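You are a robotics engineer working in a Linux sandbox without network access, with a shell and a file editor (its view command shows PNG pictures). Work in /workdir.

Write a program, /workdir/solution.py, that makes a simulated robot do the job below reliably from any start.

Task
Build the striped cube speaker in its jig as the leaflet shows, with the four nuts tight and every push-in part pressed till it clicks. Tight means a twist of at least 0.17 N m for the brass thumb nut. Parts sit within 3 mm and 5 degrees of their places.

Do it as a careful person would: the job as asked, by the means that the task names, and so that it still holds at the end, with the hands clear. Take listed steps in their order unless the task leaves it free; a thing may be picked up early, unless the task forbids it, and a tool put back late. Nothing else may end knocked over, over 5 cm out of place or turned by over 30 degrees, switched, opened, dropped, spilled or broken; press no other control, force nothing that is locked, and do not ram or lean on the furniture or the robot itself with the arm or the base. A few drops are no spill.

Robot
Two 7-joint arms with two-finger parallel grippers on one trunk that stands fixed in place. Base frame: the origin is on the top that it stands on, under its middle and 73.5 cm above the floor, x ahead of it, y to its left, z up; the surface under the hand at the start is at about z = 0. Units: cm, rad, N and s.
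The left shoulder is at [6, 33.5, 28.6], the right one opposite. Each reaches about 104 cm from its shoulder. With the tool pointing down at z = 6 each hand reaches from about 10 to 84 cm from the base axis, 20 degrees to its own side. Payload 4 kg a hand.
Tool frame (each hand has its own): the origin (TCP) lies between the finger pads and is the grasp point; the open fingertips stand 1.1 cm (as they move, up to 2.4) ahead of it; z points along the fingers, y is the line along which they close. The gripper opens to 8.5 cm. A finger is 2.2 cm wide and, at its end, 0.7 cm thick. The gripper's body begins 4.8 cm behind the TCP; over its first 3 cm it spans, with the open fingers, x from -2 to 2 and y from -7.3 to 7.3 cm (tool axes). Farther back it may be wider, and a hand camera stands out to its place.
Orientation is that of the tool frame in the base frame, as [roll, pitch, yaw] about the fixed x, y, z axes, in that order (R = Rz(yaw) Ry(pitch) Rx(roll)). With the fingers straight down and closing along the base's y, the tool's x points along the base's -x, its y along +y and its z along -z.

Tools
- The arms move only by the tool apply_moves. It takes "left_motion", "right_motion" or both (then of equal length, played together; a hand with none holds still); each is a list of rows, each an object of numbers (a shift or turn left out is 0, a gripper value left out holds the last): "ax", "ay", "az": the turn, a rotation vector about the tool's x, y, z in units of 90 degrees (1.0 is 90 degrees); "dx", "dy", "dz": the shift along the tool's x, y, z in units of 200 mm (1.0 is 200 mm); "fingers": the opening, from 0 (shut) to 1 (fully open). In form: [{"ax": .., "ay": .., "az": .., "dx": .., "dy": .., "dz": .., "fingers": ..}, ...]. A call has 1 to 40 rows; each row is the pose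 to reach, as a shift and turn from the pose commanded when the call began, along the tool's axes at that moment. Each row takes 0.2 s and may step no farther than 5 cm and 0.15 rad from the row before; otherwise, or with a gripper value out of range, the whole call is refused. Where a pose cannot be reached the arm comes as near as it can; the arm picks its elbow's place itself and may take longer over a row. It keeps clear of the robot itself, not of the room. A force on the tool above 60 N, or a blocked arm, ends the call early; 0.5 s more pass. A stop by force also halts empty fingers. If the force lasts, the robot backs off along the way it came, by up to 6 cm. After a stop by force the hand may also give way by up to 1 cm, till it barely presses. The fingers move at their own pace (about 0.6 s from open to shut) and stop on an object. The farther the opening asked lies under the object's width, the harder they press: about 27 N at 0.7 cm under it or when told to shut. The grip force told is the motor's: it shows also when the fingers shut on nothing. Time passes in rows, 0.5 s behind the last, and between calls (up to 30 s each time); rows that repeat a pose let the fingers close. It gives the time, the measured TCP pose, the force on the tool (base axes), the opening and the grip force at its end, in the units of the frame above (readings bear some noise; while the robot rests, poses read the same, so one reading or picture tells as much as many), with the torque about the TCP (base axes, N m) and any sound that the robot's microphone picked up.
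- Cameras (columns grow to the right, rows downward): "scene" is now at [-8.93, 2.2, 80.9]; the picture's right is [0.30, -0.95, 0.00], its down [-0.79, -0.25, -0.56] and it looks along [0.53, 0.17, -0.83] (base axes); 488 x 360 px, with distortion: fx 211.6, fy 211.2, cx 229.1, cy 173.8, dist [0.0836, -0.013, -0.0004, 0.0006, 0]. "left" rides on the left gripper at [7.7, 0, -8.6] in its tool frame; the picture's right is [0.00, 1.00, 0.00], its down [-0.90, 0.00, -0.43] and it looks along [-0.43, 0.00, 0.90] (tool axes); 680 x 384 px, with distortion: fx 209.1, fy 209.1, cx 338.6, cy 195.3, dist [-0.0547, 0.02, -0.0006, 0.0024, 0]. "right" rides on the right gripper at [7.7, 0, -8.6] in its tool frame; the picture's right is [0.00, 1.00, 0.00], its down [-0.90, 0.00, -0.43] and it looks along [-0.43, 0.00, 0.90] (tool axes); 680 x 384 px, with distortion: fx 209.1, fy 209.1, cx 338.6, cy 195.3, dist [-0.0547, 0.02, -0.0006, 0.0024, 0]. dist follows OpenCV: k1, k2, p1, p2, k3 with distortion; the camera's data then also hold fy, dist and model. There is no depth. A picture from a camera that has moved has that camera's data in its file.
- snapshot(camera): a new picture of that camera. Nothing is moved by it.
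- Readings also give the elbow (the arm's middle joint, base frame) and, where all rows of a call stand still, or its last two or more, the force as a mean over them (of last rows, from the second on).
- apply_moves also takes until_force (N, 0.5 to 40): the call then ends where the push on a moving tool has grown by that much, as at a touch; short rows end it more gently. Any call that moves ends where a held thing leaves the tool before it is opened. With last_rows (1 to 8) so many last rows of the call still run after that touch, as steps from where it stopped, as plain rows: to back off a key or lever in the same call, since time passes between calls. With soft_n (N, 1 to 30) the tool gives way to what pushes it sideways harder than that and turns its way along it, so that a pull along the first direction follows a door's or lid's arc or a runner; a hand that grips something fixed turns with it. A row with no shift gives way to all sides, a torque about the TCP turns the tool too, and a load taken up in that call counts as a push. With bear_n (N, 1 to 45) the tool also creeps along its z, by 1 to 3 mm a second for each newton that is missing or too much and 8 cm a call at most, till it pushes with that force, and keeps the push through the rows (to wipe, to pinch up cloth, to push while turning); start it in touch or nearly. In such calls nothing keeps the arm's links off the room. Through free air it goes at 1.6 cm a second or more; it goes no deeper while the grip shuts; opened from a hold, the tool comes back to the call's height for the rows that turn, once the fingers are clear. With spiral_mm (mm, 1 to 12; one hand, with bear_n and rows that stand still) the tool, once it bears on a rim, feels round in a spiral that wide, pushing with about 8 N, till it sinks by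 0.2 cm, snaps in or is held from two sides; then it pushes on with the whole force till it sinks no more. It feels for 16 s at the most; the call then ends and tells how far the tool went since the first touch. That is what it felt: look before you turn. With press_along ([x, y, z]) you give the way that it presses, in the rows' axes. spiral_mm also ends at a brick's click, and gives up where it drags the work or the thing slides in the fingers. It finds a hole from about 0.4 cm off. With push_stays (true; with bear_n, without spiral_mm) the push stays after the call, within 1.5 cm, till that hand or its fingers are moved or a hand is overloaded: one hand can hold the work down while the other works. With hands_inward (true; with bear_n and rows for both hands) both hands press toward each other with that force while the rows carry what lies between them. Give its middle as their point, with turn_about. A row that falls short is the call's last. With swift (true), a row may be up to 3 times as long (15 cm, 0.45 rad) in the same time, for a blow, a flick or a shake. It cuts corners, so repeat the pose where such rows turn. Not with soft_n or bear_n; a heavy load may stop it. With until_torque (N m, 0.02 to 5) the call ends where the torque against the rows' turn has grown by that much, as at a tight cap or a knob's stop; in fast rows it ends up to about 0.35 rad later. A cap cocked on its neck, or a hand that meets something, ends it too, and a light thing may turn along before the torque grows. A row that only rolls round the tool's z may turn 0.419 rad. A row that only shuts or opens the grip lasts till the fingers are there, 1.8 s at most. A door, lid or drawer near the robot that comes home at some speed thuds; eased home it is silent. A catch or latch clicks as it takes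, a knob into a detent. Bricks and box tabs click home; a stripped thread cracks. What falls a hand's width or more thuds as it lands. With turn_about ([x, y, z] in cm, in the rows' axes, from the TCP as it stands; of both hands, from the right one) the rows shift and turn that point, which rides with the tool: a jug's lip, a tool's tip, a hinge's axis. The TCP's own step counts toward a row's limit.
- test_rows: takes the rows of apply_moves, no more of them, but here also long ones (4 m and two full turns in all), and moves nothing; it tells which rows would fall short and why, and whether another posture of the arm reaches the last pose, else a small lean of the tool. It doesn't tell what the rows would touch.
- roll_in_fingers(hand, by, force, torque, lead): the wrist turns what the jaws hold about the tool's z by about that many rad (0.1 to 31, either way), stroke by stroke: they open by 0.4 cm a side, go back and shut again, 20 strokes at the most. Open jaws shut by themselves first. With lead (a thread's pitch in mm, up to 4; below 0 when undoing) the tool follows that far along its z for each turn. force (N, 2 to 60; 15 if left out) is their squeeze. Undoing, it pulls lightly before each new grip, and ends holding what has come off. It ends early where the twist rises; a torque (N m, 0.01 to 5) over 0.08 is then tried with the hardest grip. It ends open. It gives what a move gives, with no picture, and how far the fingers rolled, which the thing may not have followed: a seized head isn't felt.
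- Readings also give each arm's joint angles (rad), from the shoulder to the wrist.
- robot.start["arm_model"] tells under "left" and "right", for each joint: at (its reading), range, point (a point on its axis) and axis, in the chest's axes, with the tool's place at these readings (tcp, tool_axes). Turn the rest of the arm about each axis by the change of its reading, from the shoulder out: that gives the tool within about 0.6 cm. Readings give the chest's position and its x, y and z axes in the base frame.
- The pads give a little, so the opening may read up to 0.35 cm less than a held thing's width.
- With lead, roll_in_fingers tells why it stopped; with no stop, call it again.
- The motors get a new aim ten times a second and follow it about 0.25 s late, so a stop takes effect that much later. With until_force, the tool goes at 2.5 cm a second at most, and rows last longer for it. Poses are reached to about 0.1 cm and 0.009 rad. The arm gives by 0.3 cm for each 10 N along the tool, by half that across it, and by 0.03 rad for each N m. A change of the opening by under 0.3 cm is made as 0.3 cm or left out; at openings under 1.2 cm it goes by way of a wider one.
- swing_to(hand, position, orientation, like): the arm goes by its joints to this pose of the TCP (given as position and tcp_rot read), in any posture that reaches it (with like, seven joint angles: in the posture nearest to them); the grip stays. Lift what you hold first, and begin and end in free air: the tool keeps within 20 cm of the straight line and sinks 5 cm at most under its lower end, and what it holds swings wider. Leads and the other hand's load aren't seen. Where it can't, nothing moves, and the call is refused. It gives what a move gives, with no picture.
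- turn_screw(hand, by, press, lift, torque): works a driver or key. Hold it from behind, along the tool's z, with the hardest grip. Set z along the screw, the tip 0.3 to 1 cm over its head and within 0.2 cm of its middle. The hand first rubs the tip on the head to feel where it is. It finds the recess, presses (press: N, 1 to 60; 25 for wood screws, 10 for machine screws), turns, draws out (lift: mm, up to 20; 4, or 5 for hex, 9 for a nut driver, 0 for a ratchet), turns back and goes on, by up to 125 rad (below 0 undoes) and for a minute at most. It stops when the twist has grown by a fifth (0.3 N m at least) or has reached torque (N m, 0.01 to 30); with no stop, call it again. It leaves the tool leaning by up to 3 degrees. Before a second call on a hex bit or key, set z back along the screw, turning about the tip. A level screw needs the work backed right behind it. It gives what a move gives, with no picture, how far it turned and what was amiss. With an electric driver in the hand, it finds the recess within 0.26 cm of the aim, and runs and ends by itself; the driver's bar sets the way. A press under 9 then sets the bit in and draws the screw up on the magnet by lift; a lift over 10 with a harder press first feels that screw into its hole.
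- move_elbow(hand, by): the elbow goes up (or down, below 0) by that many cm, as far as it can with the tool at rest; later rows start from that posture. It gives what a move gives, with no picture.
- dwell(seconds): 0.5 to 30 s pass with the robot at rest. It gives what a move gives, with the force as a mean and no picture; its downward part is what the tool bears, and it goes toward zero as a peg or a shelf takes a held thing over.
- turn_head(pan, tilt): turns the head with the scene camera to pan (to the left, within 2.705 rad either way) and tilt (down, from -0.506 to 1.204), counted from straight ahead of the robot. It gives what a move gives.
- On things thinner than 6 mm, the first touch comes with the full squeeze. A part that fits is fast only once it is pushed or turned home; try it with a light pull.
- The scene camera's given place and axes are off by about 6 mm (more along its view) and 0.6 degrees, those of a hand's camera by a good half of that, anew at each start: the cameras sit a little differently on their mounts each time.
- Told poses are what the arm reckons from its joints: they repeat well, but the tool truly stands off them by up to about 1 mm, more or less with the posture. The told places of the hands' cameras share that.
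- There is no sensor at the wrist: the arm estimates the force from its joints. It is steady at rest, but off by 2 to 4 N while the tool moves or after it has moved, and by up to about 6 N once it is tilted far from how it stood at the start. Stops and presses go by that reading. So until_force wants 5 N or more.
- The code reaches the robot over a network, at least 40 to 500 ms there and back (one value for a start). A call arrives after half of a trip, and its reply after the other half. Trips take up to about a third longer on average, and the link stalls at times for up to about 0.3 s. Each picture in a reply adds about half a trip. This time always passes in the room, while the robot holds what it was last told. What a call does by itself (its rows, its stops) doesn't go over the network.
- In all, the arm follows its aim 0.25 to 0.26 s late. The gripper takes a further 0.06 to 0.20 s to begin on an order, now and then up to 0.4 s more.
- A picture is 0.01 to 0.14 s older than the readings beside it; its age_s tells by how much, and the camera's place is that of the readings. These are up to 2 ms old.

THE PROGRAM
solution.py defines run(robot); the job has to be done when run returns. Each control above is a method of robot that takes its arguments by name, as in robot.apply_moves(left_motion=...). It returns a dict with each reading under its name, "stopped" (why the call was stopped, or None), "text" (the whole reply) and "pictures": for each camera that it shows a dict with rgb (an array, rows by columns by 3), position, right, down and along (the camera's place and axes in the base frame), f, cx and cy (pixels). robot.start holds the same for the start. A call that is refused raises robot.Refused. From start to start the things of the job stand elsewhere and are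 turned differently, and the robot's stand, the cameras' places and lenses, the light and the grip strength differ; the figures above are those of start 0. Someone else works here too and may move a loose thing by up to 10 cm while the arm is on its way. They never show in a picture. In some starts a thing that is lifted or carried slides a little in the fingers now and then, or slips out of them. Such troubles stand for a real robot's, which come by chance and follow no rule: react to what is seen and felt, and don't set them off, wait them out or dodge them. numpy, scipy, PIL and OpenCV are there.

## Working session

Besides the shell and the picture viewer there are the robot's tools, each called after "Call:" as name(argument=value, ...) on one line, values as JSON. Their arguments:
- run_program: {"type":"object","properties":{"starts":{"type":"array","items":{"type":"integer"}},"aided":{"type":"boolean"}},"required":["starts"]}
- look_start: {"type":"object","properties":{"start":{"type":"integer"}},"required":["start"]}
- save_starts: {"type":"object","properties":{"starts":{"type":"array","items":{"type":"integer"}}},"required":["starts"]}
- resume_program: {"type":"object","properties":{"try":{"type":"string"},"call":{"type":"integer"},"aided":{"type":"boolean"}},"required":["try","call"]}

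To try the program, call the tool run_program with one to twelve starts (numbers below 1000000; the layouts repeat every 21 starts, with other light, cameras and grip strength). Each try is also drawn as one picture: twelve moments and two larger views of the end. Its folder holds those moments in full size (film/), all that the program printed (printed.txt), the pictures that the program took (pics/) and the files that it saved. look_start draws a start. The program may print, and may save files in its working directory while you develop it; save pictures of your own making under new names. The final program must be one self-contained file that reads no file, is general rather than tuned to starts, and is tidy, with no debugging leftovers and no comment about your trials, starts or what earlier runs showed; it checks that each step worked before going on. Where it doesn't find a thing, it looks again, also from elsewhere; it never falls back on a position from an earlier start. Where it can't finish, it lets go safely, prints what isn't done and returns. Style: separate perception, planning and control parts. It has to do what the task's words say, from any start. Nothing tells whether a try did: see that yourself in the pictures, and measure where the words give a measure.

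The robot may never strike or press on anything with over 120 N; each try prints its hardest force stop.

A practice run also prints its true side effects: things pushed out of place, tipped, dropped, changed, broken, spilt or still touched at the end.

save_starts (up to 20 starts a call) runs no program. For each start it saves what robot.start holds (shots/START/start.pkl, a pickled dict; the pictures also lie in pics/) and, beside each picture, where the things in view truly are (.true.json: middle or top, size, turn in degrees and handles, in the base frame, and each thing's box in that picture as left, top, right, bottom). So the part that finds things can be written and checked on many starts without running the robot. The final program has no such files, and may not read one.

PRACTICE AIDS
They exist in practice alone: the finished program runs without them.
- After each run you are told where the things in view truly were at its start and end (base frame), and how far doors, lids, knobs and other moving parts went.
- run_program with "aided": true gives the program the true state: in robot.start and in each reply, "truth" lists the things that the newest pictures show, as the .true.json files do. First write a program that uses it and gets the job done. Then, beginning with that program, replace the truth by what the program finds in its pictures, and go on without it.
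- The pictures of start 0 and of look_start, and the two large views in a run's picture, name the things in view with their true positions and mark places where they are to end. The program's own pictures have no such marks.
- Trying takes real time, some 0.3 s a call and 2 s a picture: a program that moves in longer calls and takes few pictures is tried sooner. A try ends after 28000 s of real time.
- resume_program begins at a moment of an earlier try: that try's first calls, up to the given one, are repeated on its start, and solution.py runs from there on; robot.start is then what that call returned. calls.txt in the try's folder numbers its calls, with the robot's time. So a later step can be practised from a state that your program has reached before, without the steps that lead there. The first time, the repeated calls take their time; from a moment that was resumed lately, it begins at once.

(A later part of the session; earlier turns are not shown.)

```bash
cd /workdir; cat src/00_head* src/10_geometry* src/15_hand* src/20_parts* src/25_steps*
```

```text
"""Builds the striped cube speaker in its jig with the left arm and its hand camera."""

from dataclasses import dataclass
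from functools import cached_property, lru_cache

import cv2
import numpy as np
from scipy.spatial import ConvexHull
from scipy.spatial.transform import Rotation
# ======================================================================================
# Geometry helpers.  A pose is a 4 x 4 matrix; lengths are in cm, angles in rad.
# ======================================================================================

PI = np.pi
UP = np.array([0.0, 0.0, 1.0])
FINGERS_DOWN = np.diag([-1.0, 1.0, -1.0, 1.0])


def pose_of(position=(0, 0, 0), turn=(0, 0, 0)):
    """The pose with this position and this rotation vector."""
    pose = np.eye(4)
    pose[:3, :3] = cv2.Rodrigues(np.array(turn, float))[0]
    pose[:3, 3] = position
    return pose


def flat_pose(x, y, z=0.0, yaw=0.0):
    return pose_of((x, y, z), (0, 0, yaw))


def shifted(pose, shift):
    """The pose moved along the base frame's axes."""
    return pose_of(shift) @ pose


def inverse(pose):
    return np.linalg.inv(pose)


def apply(pose, points):
    return np.asarray(points, float) @ pose[:3, :3].T + pose[:3, 3]


def turn_of(pose):
    return Rotation.from_matrix(pose[:3, :3]).as_rotvec()


def yaw_of(pose):
    return np.arctan2(pose[1, 0], pose[0, 0])


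def tilt_of(pose):
    return np.arccos(min(1.0, pose[2, 2]))


def wrap(angle, period=2 * PI):
    return (angle + period / 2) % period - period / 2


def norm(vector, axis=None):
    return np.linalg.norm(vector, axis=axis)


def gap_between(a, b):
    """Level distance of two poses."""
    return norm(a[:2, 3] - b[:2, 3])


def tool_pose(position, yaw, lean=(0, 0)):
    """Fingers down, turned by yaw, then leaned so that they point towards (x, y) = lean."""
    return pose_of(position, (lean[1], -lean[0], 0)) @ flat_pose(0, 0, 0, yaw) @ FINGERS_DOWN


def yaw_and_lean(tool):
    """The inverse of tool_pose."""
    along = tool[:3, 2]
    level = norm(along[:2])
    lean = along[:2] * np.arctan2(level, -along[2]) / max(level, 1e-9)
    return yaw_of(pose_of(turn=(-lean[1], lean[0], 0)) @ tool @ FINGERS_DOWN), lean


def corners(xs, ys, zs):
    return np.array([(x, y, z) for x in xs for y in ys for z in zs], float)
# ======================================================================================
# The shape of the hand, in the tool frame.
# ======================================================================================

FULL_OPENING = 8.5
FINGER_HALF_WIDTH = 1.1
CAMERA_IN_TOOL = pose_of((7.69, 0, -8.69), (0, -0.4454, 0)) @ flat_pose(0, 0, 0, PI / 2)


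def tip_reach(opening):
    """How far the fingertips stand ahead of the TCP: they swing on an arc."""
    return np.sqrt(5.715 ** 2 - (opening / 2 - 0.5) ** 2) - 3.21


def finger_hulls(opening):
    """Convex hulls round the fingertips, the fingers, their links and the palm."""
    half, tip = opening / 2, tip_reach(opening)
    across = (-FINGER_HALF_WIDTH, FINGER_HALF_WIDTH)
    fingertip = corners(across, (half, half + 0.7), (tip - 0.6, tip))
    finger = corners(across, (half, half + 1.25), (tip - 3.9, tip - 0.6))
    links = np.vstack([corners((-1.95, 1.95), (half - 0.1, half + 3.1), [tip - 4.0]),
                       corners((-1.95, 1.95), (0.5, 7.4), [-6.5])])
    palm = corners((-2, 2), (0, 3.75), (-4.7, -6.5))
    return [hull * (1, side, 1) for hull in (fingertip, finger, links, palm) for side in (1, -1)]


def hand_hulls(opening):
    """The fingers' hulls and those of the body, its plug, the camera and the wrist."""
    angles = np.arange(8) * PI / 4 + PI / 8
    body = np.array([(4.1 * np.cos(a), 4.1 * np.sin(a), z) for a in angles for z in (-7.8, -14)])
    plug = corners((-5.4, -3), (-1.5, 1.5), (-7.8, -14))
    camera = apply(CAMERA_IN_TOOL, corners((-2.3, 2.3), (-2.3, 2.3), (0.2, -3)))
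    wrist = np.vstack([corners((-4.7, 4.7), (-4.7, 4.7), (-14, -35)), corners([10], (-4.5, 4.5), (-16, -22))])
    return finger_hulls(opening) + [body, plug, camera, wrist]
# ======================================================================================
# The parts of the kit.  A part's frame lies in the middle of its underside, z up.
# ======================================================================================

HALF_PLATE = 6.0
ROD_SPOTS = [(-4.6, 4.6), (4.6, 4.6), (-4.6, -4.6), (4.6, -4.6)]
ROD_TOP = 12.9
PIN_SPOTS = [(-4.6, 0), (4.6, 0), (0, 4.6)]


def circle(radius, z, at=(0, 0), underside=False):
    """Edge points as rows of position, direction and the normal of the face that shows them."""
    count = int(12 + 16 * radius ** 0.7)
    angles = np.arange(count) * 2 * PI / count
    out = np.stack([np.cos(angles), np.sin(angles), 0 * angles], 1)
    return np.hstack([(*at, z) + radius * out, np.cross(UP, out), out if underside else UP + 0 * out])


def rectangle(half_x, half_y, z, at=(0, 0), rounding=0.15, underside=False):
    rows = []
    for out, depth, length in (((1, 0, 0), half_x, half_y), ((-1, 0, 0), half_x, half_y),
                               ((0, 1, 0), half_y, half_x), ((0, -1, 0), half_y, half_x)):
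        along = np.cross(UP, out)
        for step in np.linspace(rounding - length, length - rounding, int(3 + 3.5 * length)):
            point = np.array([*at, z]) + depth * np.array(out) + step * along
            rows.append([*point, *along, *(out if underside else UP)])
    return np.array(rows)


def cylinder(radius, top, bottom=0.0):
    return np.vstack([circle(radius, top), circle(radius, bottom, underside=True)])


def band(inner, outer):
    return lambda x, y: (np.hypot(x, y) >= inner) & (np.hypot(x, y) <= outer)


def patch(half_x, half_y, hole=0.0):
    return lambda x, y: (abs(x) <= half_x) & (abs(y) <= half_y) & (np.hypot(x, y) >= hole)


def border(half_x, half_y, width=0.5):
    return lambda x, y: patch(half_x + width, half_y + width)(x, y) & ~patch(half_x, half_y)(x, y)


@dataclass(eq=False)
class Kind:
    """half: half its length and width.  period: the turn that leaves it the same, 0 if round.
    looks: (region, tone, present) of its top face.  It is gripped across `width`, with the
    fingertips `tip_height` above its underside.  A plate has a `hole` and is held by its wall.
    `tender` is the width of a middle that is not to be pressed on."""
    name: str
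    height: float
    half: tuple
    period: float
    edges: np.ndarray
    looks: list
    width: float = 0.0
    tip_height: float = 0.0
    hole: float = 0.0
    bumps: tuple = ()
    tender: float = 0.0

    @property
    def radius(self):
        return float(np.hypot(*self.half)) if self.period else self.half[0]

    @cached_property
    def outline(self):
        """Points round its underside."""
        return (rectangle(*self.half, 0, rounding=0) if self.period else circle(self.radius, 0))[:, :3]

    @cached_property
    def top(self):
        """Points all over its top, dense enough that no finger fits between them."""
        grid = corners(*[np.arange(-self.radius, self.radius, 0.6)] * 2, [0])
        grid = grid[(outline_distance(self, grid) < 0) & (norm(grid, 1) >= self.hole)]
        rims = [self.outline] + [circle(self.hole, 0)[:, :3]] * bool(self.hole)
        return np.vstack([np.vstack([grid, *rims]) + self.height * UP, *(bump[:, :3] for bump in self.bumps)])


def outline_distance(kind, local):
    """Level distance from points in a part's frame to its outline, negative inside."""
    if not kind.period:
        return norm(local[..., :2], -1) - kind.radius
    beyond = abs(local[..., :2]) - kind.half
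    return norm(np.maximum(beyond, 0), -1) + np.minimum(beyond.max(-1), 0)


def plate_edges(height):
    return np.vstack([rectangle(HALF_PLATE, HALF_PLATE, height, rounding=0.7),
                      rectangle(HALF_PLATE, HALF_PLATE, 0, rounding=0.7, underside=True)[::2]])


def plate(name, wood, height, hole, tip_height, period=PI / 2, marks=(), bumps=()):
    edges = [plate_edges(height), circle(hole, height), *marks, *bumps]
    edges += [circle(0.34, height, spot)[::2] for spot in ROD_SPOTS]
    looks = [(patch(5.8, 5.8, hole + 0.2), wood, True), (band(hole + 0.2, hole + 1.2), wood, True),
             (band(0, hole - 0.6), "table", True), (border(6.2, 6.2), wood, False)]
    return Kind(name, height, (HALF_PLATE, HALF_PLATE), period, np.vstack(edges), looks,
                HALF_PLATE - hole, tip_height, hole, bumps)


def disc(name, radius, height, edges, looks, tip_height, tender=0.0):
    looks = looks + [(band(radius + 0.2, radius + 0.6), "table", True)]
    return Kind(name, height, (radius, radius), 0.0, np.vstack(edges), looks, 2 * radius, tip_height, tender=tender)


JIG_BLOCKS = [rectangle(2.1, 2.1, 0.9, at, rounding=0) for at in corners((-5.5, 5.5), (-5.5, 5.5), [0])[:, :2]]
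BASE = Kind("base", 1.6, (HALF_PLATE, HALF_PLATE), 2 * PI,
            np.vstack([rectangle(HALF_PLATE, HALF_PLATE, 1.6, rounding=0.7), rectangle(0.93, 2.53, 1.6, (2.6, 0)),
                       rectangle(1.03, 2.23, 1.6, (-2.6, 0)), circle(1.03, 1.6, (0, -2.6)),
                       circle(0.4, 3.15, (0, 2.3))]),
            [(patch(5.8, 5.8), "walnut", True), (border(6.2, 6.2), "walnut", False),
             (lambda x, y: border(6.2, 6.2, 1.2)(x, y) & (np.minimum(abs(x), abs(y)) > 4), "birch", True)],
            bumps=[circle(0.3, ROD_TOP, spot) for spot in ROD_SPOTS] + JIG_BLOCKS)
BIRCH_RING = plate("birch ring", "birch", 1.9, 4.68, 0.6)
WALNUT_RING = plate("walnut ring", "walnut", 1.9, 4.68, 0.6)
BOARD = plate("driver board", "birch", 1.6, 2.36, 0.4)
FRONT = plate("front plate", "walnut", 1.2, 2.44, 0.3, 2 * PI,
              [circle(0.97, 1.2, (0, -4.5))], [circle(0.3, 2.0, spot) for spot in PIN_SPOTS])
BATTERY = Kind("battery", 2.2, (0.9, 2.5), PI,
               np.vstack([rectangle(0.82, 2.42, 2.13, rounding=0.3), rectangle(0.85, 2.45, 0.1, rounding=0.3, underside=True)]),
               [(patch(0.8, 2.4), "blue", True), (border(1.1, 2.7), "blue", False)], 1.8, 1.0)
AMPLIFIER = Kind("amplifier", 2.2, (1.0, 2.2), PI,
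                 np.vstack([rectangle(1.0, 1.5, 2.2), rectangle(1.0, 2.2, 0.65, underside=True),
                            rectangle(1.0, 2.2, 0, underside=True)]),
                 [(patch(0.9, 1.4), "grey", True), (patch(0.9, 1.4), "pale", True),
                  (border(1.2, 1.7), "pale", False), (border(1.3, 2.5), "table", True)], 2.0, 1.0)
PORT = disc("port tube", 1.0, 4.8, [cylinder(1.0, 4.8), circle(0.78, 4.8)], [(band(0.5, 1.0), "orange", True)], 3.0)
FELT = disc("felt damper", 1.37, 4.0, [cylinder(1.37, 4.0), circle(0.47, 4.0)],
            [(band(0.6, 1.25), "pale", True), (band(0, 0.3), "pale", False)], 2.2)
DRIVER = disc("cone driver", 2.8, 3.6, [cylinder(2.8, 3.6, 2.8), circle(2.31, 3.52)],
              [(band(0, 2.1), "pale", True), (band(2.45, 2.75), "pale", False)], 2.9, 4.8)
GRILLE = disc("grille", 2.8, 1.2, [circle(2.78, 1.15)], [(band(0, 2.6), "grey", True)], 0.5, 4.4)
NUT = disc("thumb nut", 1.2, 1.4, [cylinder(1.14, 1.38, 0.35), circle(0.3, 1.36)], [(band(0.5, 1.1), "brass", True)], 0.35)
KNOB = disc("knob", 1.0, 1.6, [circle(0.93, 1.6)], [(band(0, 0.85), "grey", True), (band(0, 0.85), "pale", True)], 0.5)
BUTTON = disc("button", 0.8, 1.3, [circle(0.74, 1.29), circle(0.8, 0.04, underside=True)], [(band(0, 0.65), "red", True)], 0.4)
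TWEETER = disc("tweeter", 0.95, 1.4, [circle(0.76, 1.36), circle(0.93, 0.02, underside=True)],
               [(band(0, 0.6), "orange", True)], 0.6, 1.5)

KIT = {BASE: 1, BIRCH_RING: 2, WALNUT_RING: 2, BOARD: 1, FRONT: 1, DRIVER: 1, BATTERY: 1, PORT: 1, FELT: 1,
       GRILLE: 1, NUT: 4, BUTTON: 1, TWEETER: 1, KNOB: 2, AMPLIFIER: 1}


@dataclass(eq=False)
class Part:
    kind: Kind
    pose: np.ndarray
    score: float = 0.0

    @property
    def top(self):
        return apply(self.pose, self.kind.top)
@dataclass
class Step:
    """One part of the leaflet: its spot in the frame of its host, which is the last plate put on,
    the height over that seat at which it first meets something, and how it is made fast."""
    kind: Kind
    spot: tuple
    entry: float
    fixing: str = "laid"


LEAFLET = [
    Step(AMPLIFIER, (-2.6, 0, 1.0), 0.6, "pushed"),
    Step(BATTERY, (2.6, 0, 1.0), 0.6, "pushed"),
    Step(FELT, (0, 2.3, 1.6), 1.6),
    Step(PORT, (0, -2.6, 1.0), 0.6, "pushed"),
    Step(BIRCH_RING, (0, 0, 1.6), ROD_TOP - 1.6),
    Step(WALNUT_RING, (0, 0, 1.9), ROD_TOP - 3.5),
    Step(BIRCH_RING, (0, 0, 1.9), ROD_TOP - 5.4),
    Step(WALNUT_RING, (0, 0, 1.9), ROD_TOP - 7.3),
    Step(BOARD, (0, 0, 1.9), ROD_TOP - 9.2),
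    Step(DRIVER, (0, 0, -1.2), 2.8),
    Step(FRONT, (0, 0, 1.6), ROD_TOP - 10.8),
    *(Step(NUT, (*spot, 1.2), ROD_TOP - 12.0, "screwed") for spot in ROD_SPOTS),
    Step(BUTTON, (0, 4.6, 1.2), 0.8, "pushed"),
    Step(KNOB, (-4.6, 0, 1.2), 0.8, "pushed"),
    Step(KNOB, (4.6, 0, 1.2), 0.8, "pushed"),
    Step(TWEETER, (0, -4.5, 0.8), 0.4, "pushed"),
    Step(GRILLE, (0, 0, 0.9), 0.3, "pushed"),
]
```

```bash
cd /workdir; cat src/30_view* src/32_detect* src/34_fit* src/40_scene*
```

```text
# ======================================================================================
# Perception: pictures of the hand camera.
# ======================================================================================

TABLE_X, TABLE_Y = (4.0, 116.0), (-2.0, 44.0)
UNSEEN = -1000.0


class Camera:
    """What all pictures share: how the camera truly sits on its mount, and the table's colour."""

    def __init__(self):
        self.mount = np.eye(4)
        self.table_colour = None


class View:
    """One picture with its camera pose and a mask of the pixels that the hand hides."""

    def __init__(self, camera, picture, opening):
        self.camera = camera
        self.rgb = np.asarray(picture["rgb"], np.float32)
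        self.focal = np.array([picture["f"], picture["fy"]])
        self.middle = np.array([picture["cx"], picture["cy"]])
        self.distortion = picture["dist"]
        axes = np.array([picture["right"], picture["down"], picture["along"]]).T
        self.told = pose_of(picture["position"], Rotation.from_matrix(axes).as_rotvec())
        self.tool = self.told @ inverse(CAMERA_IN_TOOL)
        self.opening = opening
        self.hidden = self._hand_mask()
        self.tone = self._tones()

    @property
    def pose(self):
        return self.told @ self.camera.mount

    @property
    def eye(self):
        return self.pose[:3, 3]

    def project(self, points, pose=None):
        """Pixel coordinates of points in the base frame; far outside where they can't be seen."""
        local = apply(inverse(self.pose if pose is None else pose), points)
        depth = np.maximum(local[..., 2], 1e-3)
        x, y = local[..., 0] / depth, local[..., 1] / depth
        k1, k2, p1, p2, k3 = self.distortion
        r2 = np.minimum(x * x + y * y, 6.0)
        scale = 1 + r2 * (k1 + r2 * (k2 + r2 * k3))
        u = x * scale + 2 * p1 * x * y + p2 * (r2 + 2 * x * x)
        v = y * scale + 2 * p2 * x * y + p1 * (r2 + 2 * y * y)
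        pixels = np.stack([u, v], -1) * self.focal + self.middle
        pixels[r2 >= 6.0] = UNSEEN
        return pixels

    def shows(self, pixels):
        """Whether these pixels lie in the picture and clear of the hand."""
        rows, columns = self.hidden.shape
        u, v = np.round(pixels[..., 0]).astype(int), np.round(pixels[..., 1]).astype(int)
        return ~self.hidden[np.clip(v, 0, rows - 1), np.clip(u, 0, columns - 1)]

    @staticmethod
    def sample(image, pixels, how=cv2.INTER_LINEAR):
        """The image's values at a two-dimensional array of pixel coordinates."""
        return cv2.remap(image, pixels.astype(np.float32), None, how)

    def silhouette(self, part):
        """A mask of the pixels that the part covers."""
        def outline(points):
            mask, pixels = np.zeros(self.hidden.shape, np.uint8), self.project(apply(part.pose, points))
            pixels = pixels[pixels[:, 0] != UNSEEN]
            if len(pixels) > 2:
                cv2.fillConvexPoly(mask, cv2.convexHull(np.round(pixels).astype(np.int32)), 1)
            return mask
        kind = part.kind
        mask = outline(np.vstack([kind.outline, kind.outline + kind.height * UP]))
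        if kind.hole:
            mask &= ~(outline(circle(kind.hole, 0)[:, :3]) & outline(circle(kind.hole, kind.height)[:, :3]))
        return mask

    def _hand_mask(self):
        mask = np.zeros(self.rgb.shape[:2], np.uint8)
        to_camera = inverse(CAMERA_IN_TOOL @ self.camera.mount)
        for hull in finger_hulls(self.opening):
            local = apply(to_camera, hull)
            pixels = local[:, :2] / local[:, 2:] * self.focal + self.middle
            cv2.fillConvexPoly(mask, cv2.convexHull(np.round(pixels).astype(np.int32)), 1)
        mask[-45:] = mask[:2] = mask[:, :2] = mask[:, -2:] = 1
        return cv2.dilate(mask, np.ones((5, 5), np.uint8)).astype(bool)

    def _tones(self):
        """Per pixel: lightness, redness and blueness as log ratios to the green table's."""
        logs = np.log(self.rgb + 10)
        grid = corners(np.arange(*TABLE_X, 0.7), np.arange(*TABLE_Y, 0.7), [0])
        pixels = self.project(grid)
        pixels = pixels[self.shows(pixels)].astype(int)
        seen = logs[pixels[:, 1], pixels[:, 0]]
        green = seen[(seen[:, 1] > seen[:, 0] + 0.08) & (seen[:, 1] > seen[:, 2] - 0.03)]
        if len(green) > 150 or self.camera.table_colour is None:
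            self.camera.table_colour = np.median(green, axis=0)
        r, g, b = np.moveaxis(logs - self.camera.table_colour, -1, 0)
        return np.stack([(r + g + b) / 3, r - g, b - g], -1).astype(np.float32)
# ======================================================================================
# Perception: finding parts by the colours of their top faces, seen from above.
# ======================================================================================

CELL = 0.2
ANY = (-9, 9)
TONES = {  # ranges of lightness, redness and blueness
    "table": ((-1.2, 0.45), (-0.3, 0.11), (-0.3, 0.14)),
    "birch": ((0.15, 9), (0.1, 0.62), (-0.6, 0.1)),
    "walnut": ((-1.4, 0.2), (0.31, 0.85), (-0.6, 0.12)),
    "brass": (ANY, (0.15, 0.68), (-9, -0.28)),
    "orange": (ANY, (0.62, 9), (-9, -0.1)),
    "red": (ANY, (0.9, 9), (-0.15, 9)),
    "blue": (ANY, (-9, 0.15), (0.24, 9)),
    "grey": (ANY, (0.11, 0.36), (-0.02, 0.35)),
    "pale": ((0.25, 9), (0.05, 0.38), (-0.04, 0.3)),
}


def likeness(tones, name):
    """From 0 to 1: how well each tone fits the named colour."""
    low, high = np.array(TONES[name], np.float32).T
    return np.clip(np.minimum(tones - low, high - tones) / (0.2, 0.08, 0.08) + 0.5, 0, 1).min(-1)


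class TopView:
    """The views laid over one another on level planes, so that top faces come out sharp."""

    def __init__(self, views, xs=TABLE_X, ys=TABLE_Y, floor=0.0):
        self.views, self.floor = views, floor
        self.x, self.y = np.meshgrid(np.arange(*xs, CELL), np.arange(*ys, CELL))
        self.layers, self.maps = {}, {}
        self.open = [np.uint8(~view.hidden) for view in views]
        self.taken = []

    def set_aside(self, part):
        """Leaves out of account all that a known part covers."""
        self.taken.append(part)
        self.maps.clear()
        for view, mask in zip(self.views, self.open):
            mask &= ~view.silhouette(part)

    def layer(self, z):
        if z not in self.layers:
            points = np.stack([self.x, self.y, np.full_like(self.x, self.floor + z)], -1)
            self.layers[z] = []
            for view in self.views:
                pixels, sight = view.project(points), view.eye - points
                distance = norm(sight, -1)
                weight = np.clip(sight[..., 2] / distance - 0.5, 0, 1) * (25 / distance) ** 2
                self.layers[z].append((view.sample(view.tone, pixels), pixels, weight.astype(np.float32)))
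        return [(tones, weight * View.sample(mask, pixels, cv2.INTER_NEAREST))
                for (tones, pixels, weight), mask in zip(self.layers[z], self.open)]

    def share(self, z, tone):
        """The share of the views in which each cell has that colour; and whether it is seen."""
        if (z, tone) not in self.maps:
            layer = self.layer(z)
            total = sum(weight for _, weight in layer)
            hits = sum(likeness(tones, tone) * weight for tones, weight in layer)
            self.maps[z, tone] = (hits / (total + 1e-9)).astype(np.float32), (total > 0.01).astype(np.float32)
        return self.maps[z, tone]

    def scores(self, kind):
        """For each cell the best score of the kind standing there, and its yaw."""
        span = np.arange(-np.ceil((kind.radius + 2.2) / CELL), np.ceil((kind.radius + 2.2) / CELL) + 1) * CELL
        x, y = np.meshgrid(span, span)
        yaws = np.arange(-0.5, 0.5, 1 / 16) * min(kind.period, PI / 2 if kind.half[0] == kind.half[1] else PI)
        best, best_yaw = np.zeros(self.x.shape), np.zeros(self.x.shape)
        for yaw in yaws if kind.period else [0.0]:
            score = np.ones(self.x.shape)
            for region, tone, present in kind.looks:
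                kernel = region(x * np.cos(yaw) + y * np.sin(yaw), y * np.cos(yaw) - x * np.sin(yaw)).astype(np.float32)
                kernel /= kernel.sum()
                share, seen = self.share(kind.height, tone)
                hits, seen = (cv2.filter2D(layer, -1, kernel, borderType=cv2.BORDER_CONSTANT) for layer in (share, seen))
                mean = np.clip((hits if present else seen - hits) / np.maximum(seen, 0.6), 0, 1)
                score *= mean
            best_yaw[score > best] = yaw
            best = np.maximum(best, score)
        return best, best_yaw

    def covered(self, part, margin):
        local = apply(inverse(part.pose), np.stack([self.x, self.y, 0 * self.x], -1))
        return outline_distance(part.kind, local) < margin

    def find(self, kind, count, least=0.15):
        """The best places for up to `count` parts of this kind, clear of the known parts."""
        score, yaw = self.scores(kind)
        found = []
        for part in self.taken:
            score[self.covered(part, 0.7 * min(kind.half))] = 0
        while len(found) < count and score.max() > least:
            cell = np.unravel_index(score.argmax(), score.shape)
            found.append(Part(kind, flat_pose(self.x[cell], self.y[cell], self.floor, yaw[cell]), score[cell]))
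            score[self.covered(found[-1], 0.7 * min(kind.half))] = 0
        return found


def colour_share(part, views, tone=None):
    """How much of the part's top face has this colour, or its own, in the views; 0 if it isn't in them."""
    region, own_tone, _ = part.kind.looks[0]
    grid = corners(*[np.linspace(-1, 1, 21) * half for half in part.kind.half], [part.kind.height])
    points = apply(part.pose, grid[region(grid[:, 0], grid[:, 1])])
    hits = []
    for view in views:
        pixels = view.project(points)
        hits += list(likeness(view.sample(view.tone, pixels[None])[0], tone or own_tone)[view.shows(pixels)])
    return np.sum(hits) / max(len(hits), 0.3 * len(points))
# ======================================================================================
# Perception: exact poses, by fitting the parts' edges to the pictures.
# ======================================================================================

# How far a pose may be off beforehand: shifts along and turns about its own x, y, z.
LYING = (1.0, 1.0, 0.003, 0.0003, 0.0003, 0.3)
FREE = (0.5, 0.5, 0.5, 0.1, 0.1, 0.1)
UPRIGHT = (0.3, 0.3, 0.3, 0.003, 0.003, 0.1)
FIXED = (1e-5,) * 6
LOOSE_MOUNT = (0.5, 0.5, 0.5, 0.01, 0.01, 0.01)


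def visible_edges(view, edges, pose):
    """The edge points that face the camera: in space, in the picture, and their normals there."""
    points = apply(pose, edges[:, :3])
    pixels = view.project(points)
    sight = view.eye - points
    keep = view.shows(pixels) & (np.sum(edges[:, 6:] @ pose[:3, :3].T * sight, 1) > 0.12 * norm(sight, 1))
    points, pixels = points[keep], pixels[keep]
    along = view.project(points + 0.01 * edges[keep, 3:6] @ pose[:3, :3].T) - pixels
    return points, pixels, along[:, ::-1] * (1, -1) / (norm(along, 1)[:, None] + 1e-12)


def edge_offsets(view, pixels, normals, reach):
    """How far along each normal the picture has an edge, in pixels; NaN where it has none."""
    steps = np.arange(-reach - 1, reach + 1.01, 0.5)
    profile = view.sample(view.rgb, pixels[:, None] + steps[:, None] * normals[:, None], cv2.INTER_CUBIC)
    slope, steps = norm(profile[:, 2:] - profile[:, :-2], 2), steps[2:-2]
    before, here, after = slope[:, :-2], slope[:, 1:-1], slope[:, 2:]
    merit = ((here >= after) & (here > before) & (here > 5)) * np.sqrt(here) * np.exp(-0.5 * (steps / reach) ** 2)
    pick = np.arange(len(pixels)), merit.argmax(1)
    bend = np.minimum(before[pick] - 2 * here[pick] + after[pick], -1e-6)
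    return np.where(merit[pick] > 0, steps[pick[1]] + 0.25 * (before[pick] - after[pick]) / bend, np.nan)


def edge_equations(view, edges, pose, reach):
    """Weighted linear equations in a small move of the part (6) and of the camera mount (6)."""
    points, pixels, normals = visible_edges(view, edges, pose)
    if len(points) < 6:
        return np.zeros((0, 12)), np.zeros(0)
    offsets = np.nan_to_num(edge_offsets(view, pixels, normals, reach), nan=99.0)
    gradient = np.stack([np.sum((view.project(points + 0.01 * axis) - pixels) * normals, 1) / 0.01
                         for axis in np.eye(3)], 1)
    columns = []
    for frame, sign in ((pose, 1), (view.pose, -1)):
        columns += [sign * gradient @ frame[:3, :3], sign * np.cross(points - frame[:3, 3], gradient) @ frame[:3, :3]]
    weights = (offsets < 99) / np.sqrt(1 + (offsets / (0.3 * reach)) ** 2) / 0.7
    return np.hstack(columns) * weights[:, None], offsets * weights


def fit_poses(parts, views, slack=LYING, reaches=(3, 2, 1.5, 1.5), mount_slack=FIXED):
    """Moves the parts, and the camera mount as far as it has slack, onto the edges in the views."""
    camera = views[0].camera
    stiffness = 1 / np.array([*slack] * len(parts) + [*mount_slack]) ** 2
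    moved = np.zeros(len(stiffness))
    for reach in np.repeat(reaches, 2):
        normal, pull = np.diag(stiffness), -stiffness * moved
        for index, part in enumerate(parts):
            unknowns = np.r_[6 * index:6 * index + 6, -6:0]
            for view in views:
                rows, offsets = edge_equations(view, part.kind.edges, part.pose, reach)
                normal[np.ix_(unknowns, unknowns)] += rows.T @ rows
                pull[unknowns] += rows.T @ offsets
        step = np.linalg.solve(normal, pull)
        moved += step
        for part, move in zip(parts, step.reshape(-1, 6)):
            part.pose = part.pose @ pose_of(move[:3], move[3:])
        camera.mount = camera.mount @ pose_of(step[-6:-3], step[-3:])


def agreement(edges, pose, views, within=0.7):
    """The share of the visible edge points that lie on an edge of the pictures."""
    hits = []
    for view in views:
        _, pixels, normals = visible_edges(view, edges, pose)
        if len(pixels):
            hits += list(abs(edge_offsets(view, pixels, normals, 1.5)) < within)
    return np.sum(hits) / max(len(hits), 0.25 * len(edges))


def settle_on_edges(part, views, span, step=0.12):
    """Tries all level shifts within the span and takes the one with most edge under the outline."""
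    shifts = corners(*[np.arange(-span, span + step / 2, step)] * 2, [0])
    merit = np.zeros(len(shifts))
    for view in views:
        points, _, normals = visible_edges(view, part.kind.edges, part.pose)
        if len(points):
            pixels = view.project(points + shifts[:, None])
            slope = norm(view.sample(view.rgb, pixels + 0.6 * normals) - view.sample(view.rgb, pixels - 0.6 * normals), 2)
            merit += np.sum(slope / (slope + 25), 1)
    part.pose = shifted(part.pose, shifts[merit.argmax()])


def refine_lying(part, views, span=0.6):
    """Fits a part that lies level, and returns how well the pictures then agree with it."""
    views = [view for view in views if off_plumb(view, part.pose) < 1.0]
    if not views:
        return 0.0
    turns = np.arange(4) * PI / 2 if part.kind.period == 2 * PI else [0.0]
    options = [Part(part.kind, part.pose @ flat_pose(0, 0, 0, turn)) for turn in turns]
    for option in options:
        settle_on_edges(option, views, span)
        fit_poses([option], views)
        option.score = agreement(part.kind.edges, option.pose, views)
    best = max(options, key=lambda option: option.score)
    part.pose = best.pose
    return best.score


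def off_plumb(view, pose):
    sight = view.eye - pose[:3, 3]
    return np.arctan2(norm(sight[:2]), sight[2])


def recognise(top_view, kind, count):
    """Up to `count` parts of this kind for which both the colours and the edges fit."""
    found = top_view.find(kind, count + 2)
    found = [part for rank, part in enumerate(found) if rank < count or part.score > 0.5 * found[count - 1].score]
    for part in found:
        edges = refine_lying(part, top_view.views)
        part.score *= edges * (edges > 0.5)
    return sorted((part for part in found if part.score > 0.1), key=lambda part: -part.score)[:count]
# ======================================================================================
# Perception: what is known of the bench.
# ======================================================================================

PLATES = [kind for kind in KIT if kind.half[0] == HALF_PLATE]


class Scene:
    """built: the parts in the jig, from the base up.  loose: the others, the latest finds first."""

    def __init__(self):
        self.camera = Camera()
        self.built, self.loose = [], []

    @property
    def host(self):
        """The topmost plate in the jig, from which the next seat is measured."""
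        return [part for part in self.built if part.kind in PLATES][-1]

    def seat(self, step):
        return self.host.pose @ pose_of(step.spot)

    def obstacles(self, without=None):
        return np.vstack([np.zeros((0, 3))] + [part.top for part in self.built + self.loose if part is not without])

    def unbuilt(self, kind):
        return KIT[kind] - sum(part.kind is kind for part in self.built)

    def lying(self, kind):
        return [part for part in self.loose if part.kind is kind]

    def calibrate(self, views):
        """Finds the base and the plates, and fits the camera's mount to them.  False without a base."""
        top_view, plates = TopView(views), []
        for kind in PLATES:
            plates += top_view.find(kind, KIT[kind], least=0.08)
            top_view.taken = plates
        if len(plates) < 3 or plates[0].kind is not BASE:
            return False
        fit_poses(plates, views, reaches=(8, 6, 4, 3), mount_slack=LOOSE_MOUNT)
        plates = [part for part in plates if refine_lying(part, views) > 0.4 or part.kind is BASE]
        fit_poses(plates, views, reaches=(2, 1.5), mount_slack=LOOSE_MOUNT)
        self.built, self.loose = plates[:1], plates[1:]
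        return agreement(BASE.edges, self.host.pose, views) > 0.4

    def missing(self, kind):
        return self.unbuilt(kind) - len(self.lying(kind))

    def discover(self, views, kinds=KIT, around=None, span=14):
        """Looks in the views for the parts of these kinds whose places aren't known."""
        region = (TABLE_X, TABLE_Y)
        if around is not None:
            region = [np.clip(np.clip(middle, *limits) + np.array([-span, span]), *limits)
                      for middle, limits in zip(around[:2, 3], np.array(region))]
        top_view = TopView(views, *region)
        for part in self.built + self.loose:
            top_view.set_aside(part)
        for kind in filter(self.missing, kinds):
            for part in recognise(top_view, kind, self.missing(kind)):
                self.loose.insert(0, part)
                top_view.set_aside(part)

    def confirm(self, part, views):
        """Refits a loose part and checks on its neighbours; looks afresh for those that have left their places."""
        trial = Part(part.kind, part.pose)
        settle_on_edges(trial, views, 0.7)
        fit_poses([trial], views)
        gone = [other for other in self.loose if other is not part and gap_between(other.pose, part.pose) < 16
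                and colour_share(other, views, "table") > 0.45]
        if is_shown(trial, views):
            part.pose = trial.pose
        else:
            gone.append(part)
        if gone:
            dbg('gone', [(p.kind.name, p.pose[:2, 3].round(1).tolist()) for p in gone], agreement(trial.kind.edges, trial.pose, views), colour_share(trial, views))  #dbg
            self.loose = [other for other in self.loose if other not in gone]
            self.discover(views, [kind for kind in KIT if any(other.kind is kind for other in gone)], part.pose)
        return part in self.loose

    def add_built(self, part):
        self.built.append(part)
        if not self.unbuilt(part.kind):
            self.loose = [other for other in self.loose if other.kind is not part.kind]


def is_shown(part, views):
    return agreement(part.kind.edges, part.pose, views) > 0.45 and colour_share(part, views) > 0.3


def refit(part, views, slack, reaches=(5, 3, 2, 1.5)):
    """A copy of the part, moved onto the edges in the views."""
    copy = Part(part.kind, part.pose)
    fit_poses([copy], views, slack, reaches)
    return copy


def track(part, view):
    """The held part where the view shows it: where it was expected, unless another pose fits clearly better."""
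    stayed = refit(part, [view], FREE, (1.5,)) if part.kind.hole else part
    moved = refit(part, [view], FREE if part.kind.hole else UPRIGHT)
    gain = agreement(part.kind.edges, moved.pose, [view]) - agreement(part.kind.edges, stayed.pose, [view])
    return moved if gain > 0.12 else stayed


def misfit(part, seat):
    """How far the part is from its seat: sideways, upward and in tilt."""
    local = inverse(seat) @ part.pose
    spots = np.array([(x, y, 0) for x, y in ROD_SPOTS]) if part.kind.hole else part.kind.outline * bool(part.kind.period)
    return norm((apply(local, spots) - spots)[:, :2], 1).max(), local[2, 3], tilt_of(local)
```

```bash
cd /workdir; cat src/50_reach* src/52_grasp* src/60_arm*
```

```text
# ======================================================================================
# Planning: what the left arm reaches, and its ways through free space.
# ======================================================================================

SHOULDER = np.array([6.0, 33.5, 28.6])
UPPER_ARM, FOREARM, WRIST_TO_TCP = 42.08, 31.43, 31.0
NEAREST, EASY_REACH, FARTHEST = 25.5, 72.0, 73.2  # of the wrist from the shoulder
COLUMN_RADIUS = 6.0
LEAFLET_SIDE = -0.5  # the leaflets stand to the right of this y


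def wrist_of(tool):
    return tool[:3, 3] - WRIST_TO_TCP * tool[:3, 2] - SHOULDER


def posture(tool):
    """The joint angles that reach this pose with the elbow up."""
    wrist = wrist_of(tool)
    azimuth = np.arctan2(wrist[1], wrist[0])
    elbow = np.arccos(np.clip((wrist @ wrist - UPPER_ARM ** 2 - FOREARM ** 2) / (2 * UPPER_ARM * FOREARM), -1, 1))
    lift = np.arctan2(norm(wrist[:2]), wrist[2]) - np.arctan2(FOREARM * np.sin(elbow), UPPER_ARM + FOREARM * np.cos(elbow))
    rest = (flat_pose(0, 0, 0, azimuth) @ pose_of(turn=(0, lift + elbow, 0))).T @ tool
    twist = wrap(np.arctan2(rest[1, 2], rest[0, 2]), PI)
    rest = flat_pose(0, 0, 0, -twist) @ rest
    return np.array([-azimuth, lift, 0, elbow, twist, np.arctan2(rest[0, 2], rest[2, 2]),
                     np.arctan2(-rest[1, 0], -rest[1, 1])])


def reachable(tool, farthest=EASY_REACH):
    joints = posture(tool)
    return (NEAREST <= norm(wrist_of(tool)) <= farthest and abs(joints[4]) < 1.0 and abs(joints[5]) < 1.95
            and abs(joints[6]) < 2.8 and polar(tool)[3] > -1.52 * PI)


def within_reach(tool):
    """The pose, leaned about its TCP by the least that brings it into easy reach."""
    yaw, lean = yaw_and_lean(tool)
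    outward = (tool[:2, 3] - SHOULDER[:2]) / norm(tool[:2, 3] - SHOULDER[:2])
    for extra in np.arange(0, 1, 0.02):
        leaned = tool_pose(tool[:3, 3], yaw, lean + extra * outward * np.sign(norm(wrist_of(tool)) - 50))
        if NEAREST <= norm(wrist_of(leaned)) <= EASY_REACH and wrist_of(leaned)[:2] @ outward > 12:
            break
    return leaned


def polar(tool):
    """Coordinates in which a straight way keeps the wrist in reach and its last joint in range."""
    wrist = wrist_of(tool)
    azimuth = np.arctan2(wrist[1], wrist[0])
    yaw, lean = yaw_and_lean(tool)
    return np.array([norm(wrist[:2]), azimuth, tool[2, 3], azimuth - (azimuth - yaw) % (2 * PI), *lean])


def arc_between(start, goal):
    """The way from start to goal round the shoulder, as a function of its share from 0 to 1."""
    first, last = polar(start), polar(goal)

    def pose_at(share):
        radius, azimuth, z, yaw, *lean = first + share * (last - first)
        tool = tool_pose((0, 0, z), yaw, lean)
        tool[:2, 3] = SHOULDER[:2] + radius * np.array([np.cos(azimuth), np.sin(azimuth)]) + WRIST_TO_TCP * tool[:2, 2]
        return tool
    return pose_at


def line_between(start, goal):
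    step = inverse(start) @ goal
    return lambda share: start @ pose_of(share * step[:3, 3], share * turn_of(step))


def column_planes(hull, up):
    """The faces of a hull and all that lies over it, scaled so that they tell level distances."""
    planes = np.unique(ConvexHull(np.vstack([hull, hull + 40 * up])).equations.round(5), axis=0)
    return planes / np.maximum(norm(np.cross(planes[:, :3], up), 1), 0.05)[:, None]


@lru_cache(maxsize=512)
def hand_planes(opening, up):
    return [column_planes(hull, np.array(up)) for hull in hand_hulls(opening)]


def clearance(tool, opening, obstacles, load=None):
    """The level gap that the hand, and its load, keeps from the obstacles when it comes down to this pose."""
    local = apply(inverse(tool), obstacles)
    local = local[(abs(local[:, :2]) < 16).all(1)]
    local = np.vstack([local.T, np.ones(len(local))])
    bodies = hand_planes(round(opening, 2), tuple(tool[2, :3].round(2)))
    if load is not None:
        bodies = bodies + [column_planes(load, tool[2, :3])]
    return min((planes @ local).max(0).min(initial=9.0) for planes in bodies)


def fits_room(tool, opening):
    """Whether the hand keeps off the table, the leaflets and the arm's own column."""
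    hulls = [apply(tool, hull) for hull in hand_hulls(opening)]
    points = np.vstack(hulls)
    low = points[points[:, 2] < 30]
    return (np.vstack(hulls[2:])[:, 2].min() > 0.4 and low[:, 1].min(initial=9) > LEAFLET_SIDE
            and norm(low[:, :2] - SHOULDER[:2], 1).min(initial=9) > COLUMN_RADIUS)


def route(start, goal, opening, obstacles, load=None):
    """Ways up, across and down, no higher than it takes to pass over the obstacles."""
    for z in np.arange(max(start[2, 3], goal[2, 3]), 40, 1.5):
        ends = [end if end[2, 3] == z and norm(wrist_of(end)) < FARTHEST else
                within_reach(shifted(end, (z - end[2, 3]) * UP)) for end in (start, goal)]
        across = arc_between(*ends)
        if all(clearance(shifted(across(share), -1.0 * UP), opening, obstacles, load) > 0.8
               for share in np.linspace(0, 1, 21)):
            break
    return [arc_between(start, ends[0]), across, arc_between(ends[1], goal)]
# ======================================================================================
# Planning: how to take hold of a part so that it can also be put where it belongs.
# ======================================================================================

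PICK_SLACK, RELEASE_SLACK = 1.2, 0.5  # by how much the fingers stand wider than the part
LEANS = (0, 0.1, 0.2, 0.3, 0.45, 0.6, 0.75, 0.9)
LEAST_GAP, GOOD_GAP = 0.1, 0.7


@dataclass
class Transfer:
    """grasp: the tool's pose in the part's frame.  goal: the part's pose when it is let go."""
    grasp: np.ndarray
    goal: np.ndarray
    merit: float


def grasps(kind, lean):
    """Tool poses in the part's frame, leaned about the line along which the fingers close."""
    tip_z = max(kind.tip_height, 0.25 + FINGER_HALF_WIDTH * np.sin(lean))
    ahead = (kind.height - tip_z + FINGER_HALF_WIDTH * np.sin(lean)) * np.tan(lean) / 2
    if kind.hole:
        turns, sides = np.arange(4) * PI / 2, np.array([1, -1]) * (kind.hole + HALF_PLATE) / 2
    else:
        turns, sides = (-PI / 2, PI / 2) if kind.period else np.arange(24) * PI / 12, [0]
    return [flat_pose(0, 0, 0, turn) @ tool_pose((sign * ahead, side, tip_z), 0, (sign * lean, 0))
            @ pose_of((0, 0, -tip_reach(kind.width)))
            for turn in turns for side in sides for sign in ((1, -1) if lean else (1,))]


def equal_turns(kind):
    """Turns of a part that make no difference to the speaker."""
    return np.arange(-12, 12) * PI / 12 if not kind.period else np.arange(-2, 2) * PI / 2 if kind.period < PI else [0.0]


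def pose_merit(tool, opening, obstacles, farthest=EASY_REACH):
    """Higher for more room round the hand and an easier posture; None where it can't go."""
    if not (reachable(tool, farthest) and fits_room(tool, opening)):
        return None
    gap = clearance(tool, opening, obstacles)
    return min(gap, GOOD_GAP) + 0.03 * min(gap, 3) - 0.03 * abs(polar(tool)[3] + 2.6) if gap > LEAST_GAP else None


def possible_picks(part, lean, obstacles):
    merits = [(pose_merit(part.pose @ grasp, part.kind.width + PICK_SLACK, obstacles), grasp)
              for grasp in grasps(part.kind, lean)]
    return sorted((pair for pair in merits if pair[0] is not None), key=lambda pair: -pair[0])


def plan_transfer(part, seat, obstacles):
    """The best way to bring the part from where it lies to its seat in one grip, or None."""
    kind, options = part.kind, []
    known = {}

    def place_merit(tool):
        key = (tool.round(3) + 0.0).tobytes()
        if key not in known:
            known[key] = pose_merit(tool, kind.width + RELEASE_SLACK, obstacles, FARTHEST)
        return known[key]

    for lean in LEANS[:3] if kind.hole else LEANS[:1]:
        for merit, grasp in possible_picks(part, lean, obstacles):
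            for turn in equal_turns(kind):
                for drop in (0.0, 0.4, 0.8, 1.2) if kind.hole else (0.0,):
                    goal = seat @ flat_pose(0, 0, drop, turn)
                    placing = place_merit(goal @ grasp)
                    if placing is not None:
                        swing = abs(polar(goal @ grasp)[3] - polar(part.pose @ grasp)[3])
                        cost = 3 * lean + 0.2 * drop + 0.01 * swing + 0.3 * abs(turn) * bool(kind.period)
                        options.append(Transfer(grasp, goal, merit + placing - cost))
    return max(options, key=lambda option: option.merit, default=None)


def plan_press(part, obstacles):
    """The tool's pose with the fingertips on top of the part, or None if there is no room."""
    kind = part.kind
    reach = tip_reach(kind.tender) - tip_reach(kind.width)
    tools = [shifted(part.pose @ grasp, (kind.height - kind.tip_height + reach) * UP) for grasp in grasps(kind, 0)]
    merits = [(pose_merit(tool, kind.tender, obstacles, FARTHEST), tool) for tool in tools]
    return max((pair for pair in merits if pair[0] is not None), key=lambda pair: pair[0], default=(0, None))[1]


def free_spots(part, obstacles, shelves=()):
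    """Poses for this part on the open table, the nearest first; then those on top of the shelves."""
    spots = corners(np.arange(20, 90, 2.0), np.arange(8, 35.1 - max(part.kind.half), 1.5), [0])
    spots = spots[norm(spots[:, :2] - SHOULDER[:2], 1) > NEAREST + 3]
    yaws = [0.0, PI / 2, -PI / 2] if part.kind.hole else [0.0 if part.kind.period else yaw_of(part.pose)]
    margin = 1.0 if part.kind.hole else 2.8
    for yaw in yaws:
        for spot in spots[np.argsort(norm(spots - part.pose[:3, 3], 1))]:
            pose = flat_pose(*spot, yaw)
            if outline_distance(part.kind, apply(inverse(pose), obstacles)).min() > margin:
                yield pose
    for shelf in shelves:
        yield flat_pose(*shelf.pose[:2, 3], shelf.kind.height, 0.0)


def plan_staging(part, seat, obstacles, shelves):
    """A way to move the part, with a leaning hand if need be, to where it can be gripped for its seat."""
    kind, options = part.kind, []
    picks = [(merit - lean, grasp) for lean in LEANS for merit, grasp in possible_picks(part, lean, obstacles)]
    picks = sorted(picks, key=lambda pair: -pair[0])[:6]
    for pose in free_spots(part, obstacles, shelves) if picks else ():
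        for merit, grasp in picks:
            if (pose_merit(pose @ grasp, kind.width + PICK_SLACK, obstacles) or 0) > 0.5:
                onward = plan_transfer(Part(kind, pose), seat, obstacles)
                if onward:
                    cost = 0.01 * gap_between(pose, part.pose) + pose[2, 3]
                    options.append(Transfer(grasp, pose, merit + onward.merit - cost))
                break
        if len(options) > (25 if kind.hole else 2):
            break
    return max(options, key=lambda option: option.merit, default=None)


def viewpoint(x, y, z, yaw, lean=(0, 0)):
    return within_reach(tool_pose((x, y, z), yaw, lean))


SURVEY = [(30, 24, 22, -PI / 2), (50, 24, 22, -PI / 2), (68, 22, 22, -PI / 2), (80, 20, 22, -PI, (0.5, 0)),
          (62, 18, 20, -PI), (52, 16, 19, -0.8), (45, 26, 19, -1.5 * PI), (42, 16, 19, -PI), (30, 12, 22, -PI / 2),
          (26, 20, 22, -PI), (24, 33, 18, -1.45 * PI)]


def viewpoints_round(pose):
    """Tool poses from which the camera looks down on this place and its surroundings."""
    x, y, z = pose[:3, 3]
    y, height = np.clip(y, 9, 40), max(18.5, z + 9)
    return [viewpoint(max(x - 3, 20), y, height, -PI), viewpoint(max(x, 22), y + 1, height, -PI / 2)]
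# ======================================================================================
# Control: the arm's moves.
# ======================================================================================

ROW_SHIFT, ROW_TURN, ROW_ROLL, ROWS_PER_CALL = 3.0, 0.09, 0.4, 21
TOUCH = 6.0  # N


class Setback(Exception):
    """A step didn't go as planned, and is to be taken up afresh."""


class Slip(Setback):
    """The part has left the fingers."""


def sample_way(way, row_shift=ROW_SHIFT):
    """Poses along a way, one for each row, that start and end gently."""
    marks = [way(share) for share in np.linspace(0, 1, 13)]
    steps = [inverse(before) @ after for before, after in zip(marks, marks[1:])]
    rows = 12 * max(max(norm(step[:3, 3]) / row_shift, norm(turn_of(step)) / ROW_TURN) for step in steps)
    if rows < 0.003:
        return []
    shares = np.linspace(0, 1, int(np.ceil(rows)) + 1)[1:]
    return [way(share * share * (3 - 2 * share)) for share in shares]


def row_for(step, opening):
    """The row of apply_moves for a move given in the tool's frame."""
    values = np.round([*step[:3, 3] / 20, *turn_of(step) / (PI / 2)], 6)
    row = dict(zip(("dx", "dy", "dz", "ax", "ay", "az"), values.tolist()))
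    if opening is not None:
        row["fingers"] = float(np.clip(opening / FULL_OPENING, 0, 1))
    return row


class Arm:
    def __init__(self, robot, side):
        self.robot, self.side, self.reply = robot, side, robot.start
        self.sounds = []

    def reading(self, name):
        return self.reply[f"{self.side}_{name}"]

    @property
    def pose(self):
        return pose_of(self.reading("position"), Rotation.from_euler("xyz", self.reading("tcp_rot")).as_rotvec())

    @property
    def opening(self):
        return self.reading("opening")

    def heard(self, *words):
        return any(word in sound for sound in self.sounds for word in words)

    def call(self, control, **arguments):
        """Calls one of the robot's controls, and tells why it was stopped, if it was."""
        try:
            self.reply = getattr(self.robot, control)(**arguments)
        except self.robot.Refused as refusal:
            raise Setback(f"the robot refused a move: {refusal}") from refusal
        self.sounds.append(str(self.reply.get("heard") or ""))
        if "left the tool" in (self.reply["stopped"] or ""):
            raise Slip("it slipped out of the fingers")
        return self.reply["stopped"]

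    def play(self, poses, opening=None, **options):
        """Moves through the poses; tells why it stopped short, if it did."""
        start = self.pose
        for first in range(0, len(poses), ROWS_PER_CALL):
            batch = poses[first:first + ROWS_PER_CALL]
            rows = [row_for(inverse(start) @ pose, opening) for pose in batch]
            stopped = self.call("apply_moves", **{f"{self.side}_motion": rows}, **options)
            if stopped:
                return stopped
            start = batch[-1]
        return None

    def follow(self, ways, opening=None, row_shift=ROW_SHIFT):
        """A move through free space, made good if it ends short of its goal."""
        goal = ways[-1](1.0)
        for _ in range(3):
            poses = [pose for way in ways for pose in sample_way(way, row_shift)]
            stopped = self.play(poses + [goal], opening)
            miss = norm((goal - self.pose)[:3, 3])
            if stopped or miss > 3:
                break
            if miss < 0.5:
                return
            ways = [line_between(self.pose, goal)]
        raise Setback(f"a move ended {miss:.1f} cm short; {stopped or 'out of reach'}")

    def move_straight(self, goal, opening=None, row_shift=ROW_SHIFT):
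        self.follow([line_between(self.pose, goal)], opening, row_shift)

    def rise(self, height, row_shift=ROW_SHIFT):
        self.move_straight(shifted(self.pose, height * UP), None, row_shift)

    def feel(self, goal, row_shift=0.45):
        """Moves straight and slowly towards the goal; True if it touched something on the way."""
        way = line_between(self.pose, goal)
        count = int(np.ceil(norm((goal - self.pose)[:3, 3]) / row_shift + 1e-6))
        return bool(self.play([way(share) for share in np.linspace(0, 1, count + 1)[1:]], until_force=TOUCH))

    def set_fingers(self, opening):
        self.play([self.pose], opening)

    def bear_down(self, force, poses=None, **options):
        """Pushes straight down with this force, standing still or through the poses."""
        down = -self.pose[2, :3]
        return self.play(poses or [self.pose] * 6, bear_n=force, press_along=down.tolist(), **options)

    def roll(self, angle, opening, sink=0.0, **options):
        """Sets the fingers, turns about the tool's axis and then sinks along it."""
        turns = np.linspace(0, angle, int(np.ceil(abs(angle) / ROW_ROLL)) + 1)
        steps = [flat_pose(0, 0, 0, turn) for turn in turns] + [flat_pose(0, 0, sink, angle)]
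        return self.call("apply_moves", **{f"{self.side}_motion": [row_for(step, opening) for step in steps]}, **options)

    def swing(self, goal, like):
        orientation = Rotation.from_matrix(goal[:3, :3]).as_euler("xyz")
        self.call("swing_to", hand=self.side, position=goal[:3, 3].tolist(), orientation=orientation.tolist(),
                  like=[float(angle) for angle in like])

    def straighten_posture(self):
        """The elbow drifts sideways over many moves; in free air this brings it back up."""
        if abs(self.reading("joint angles")[2]) > 0.6:
            self.swing(self.pose, posture(self.pose))
```

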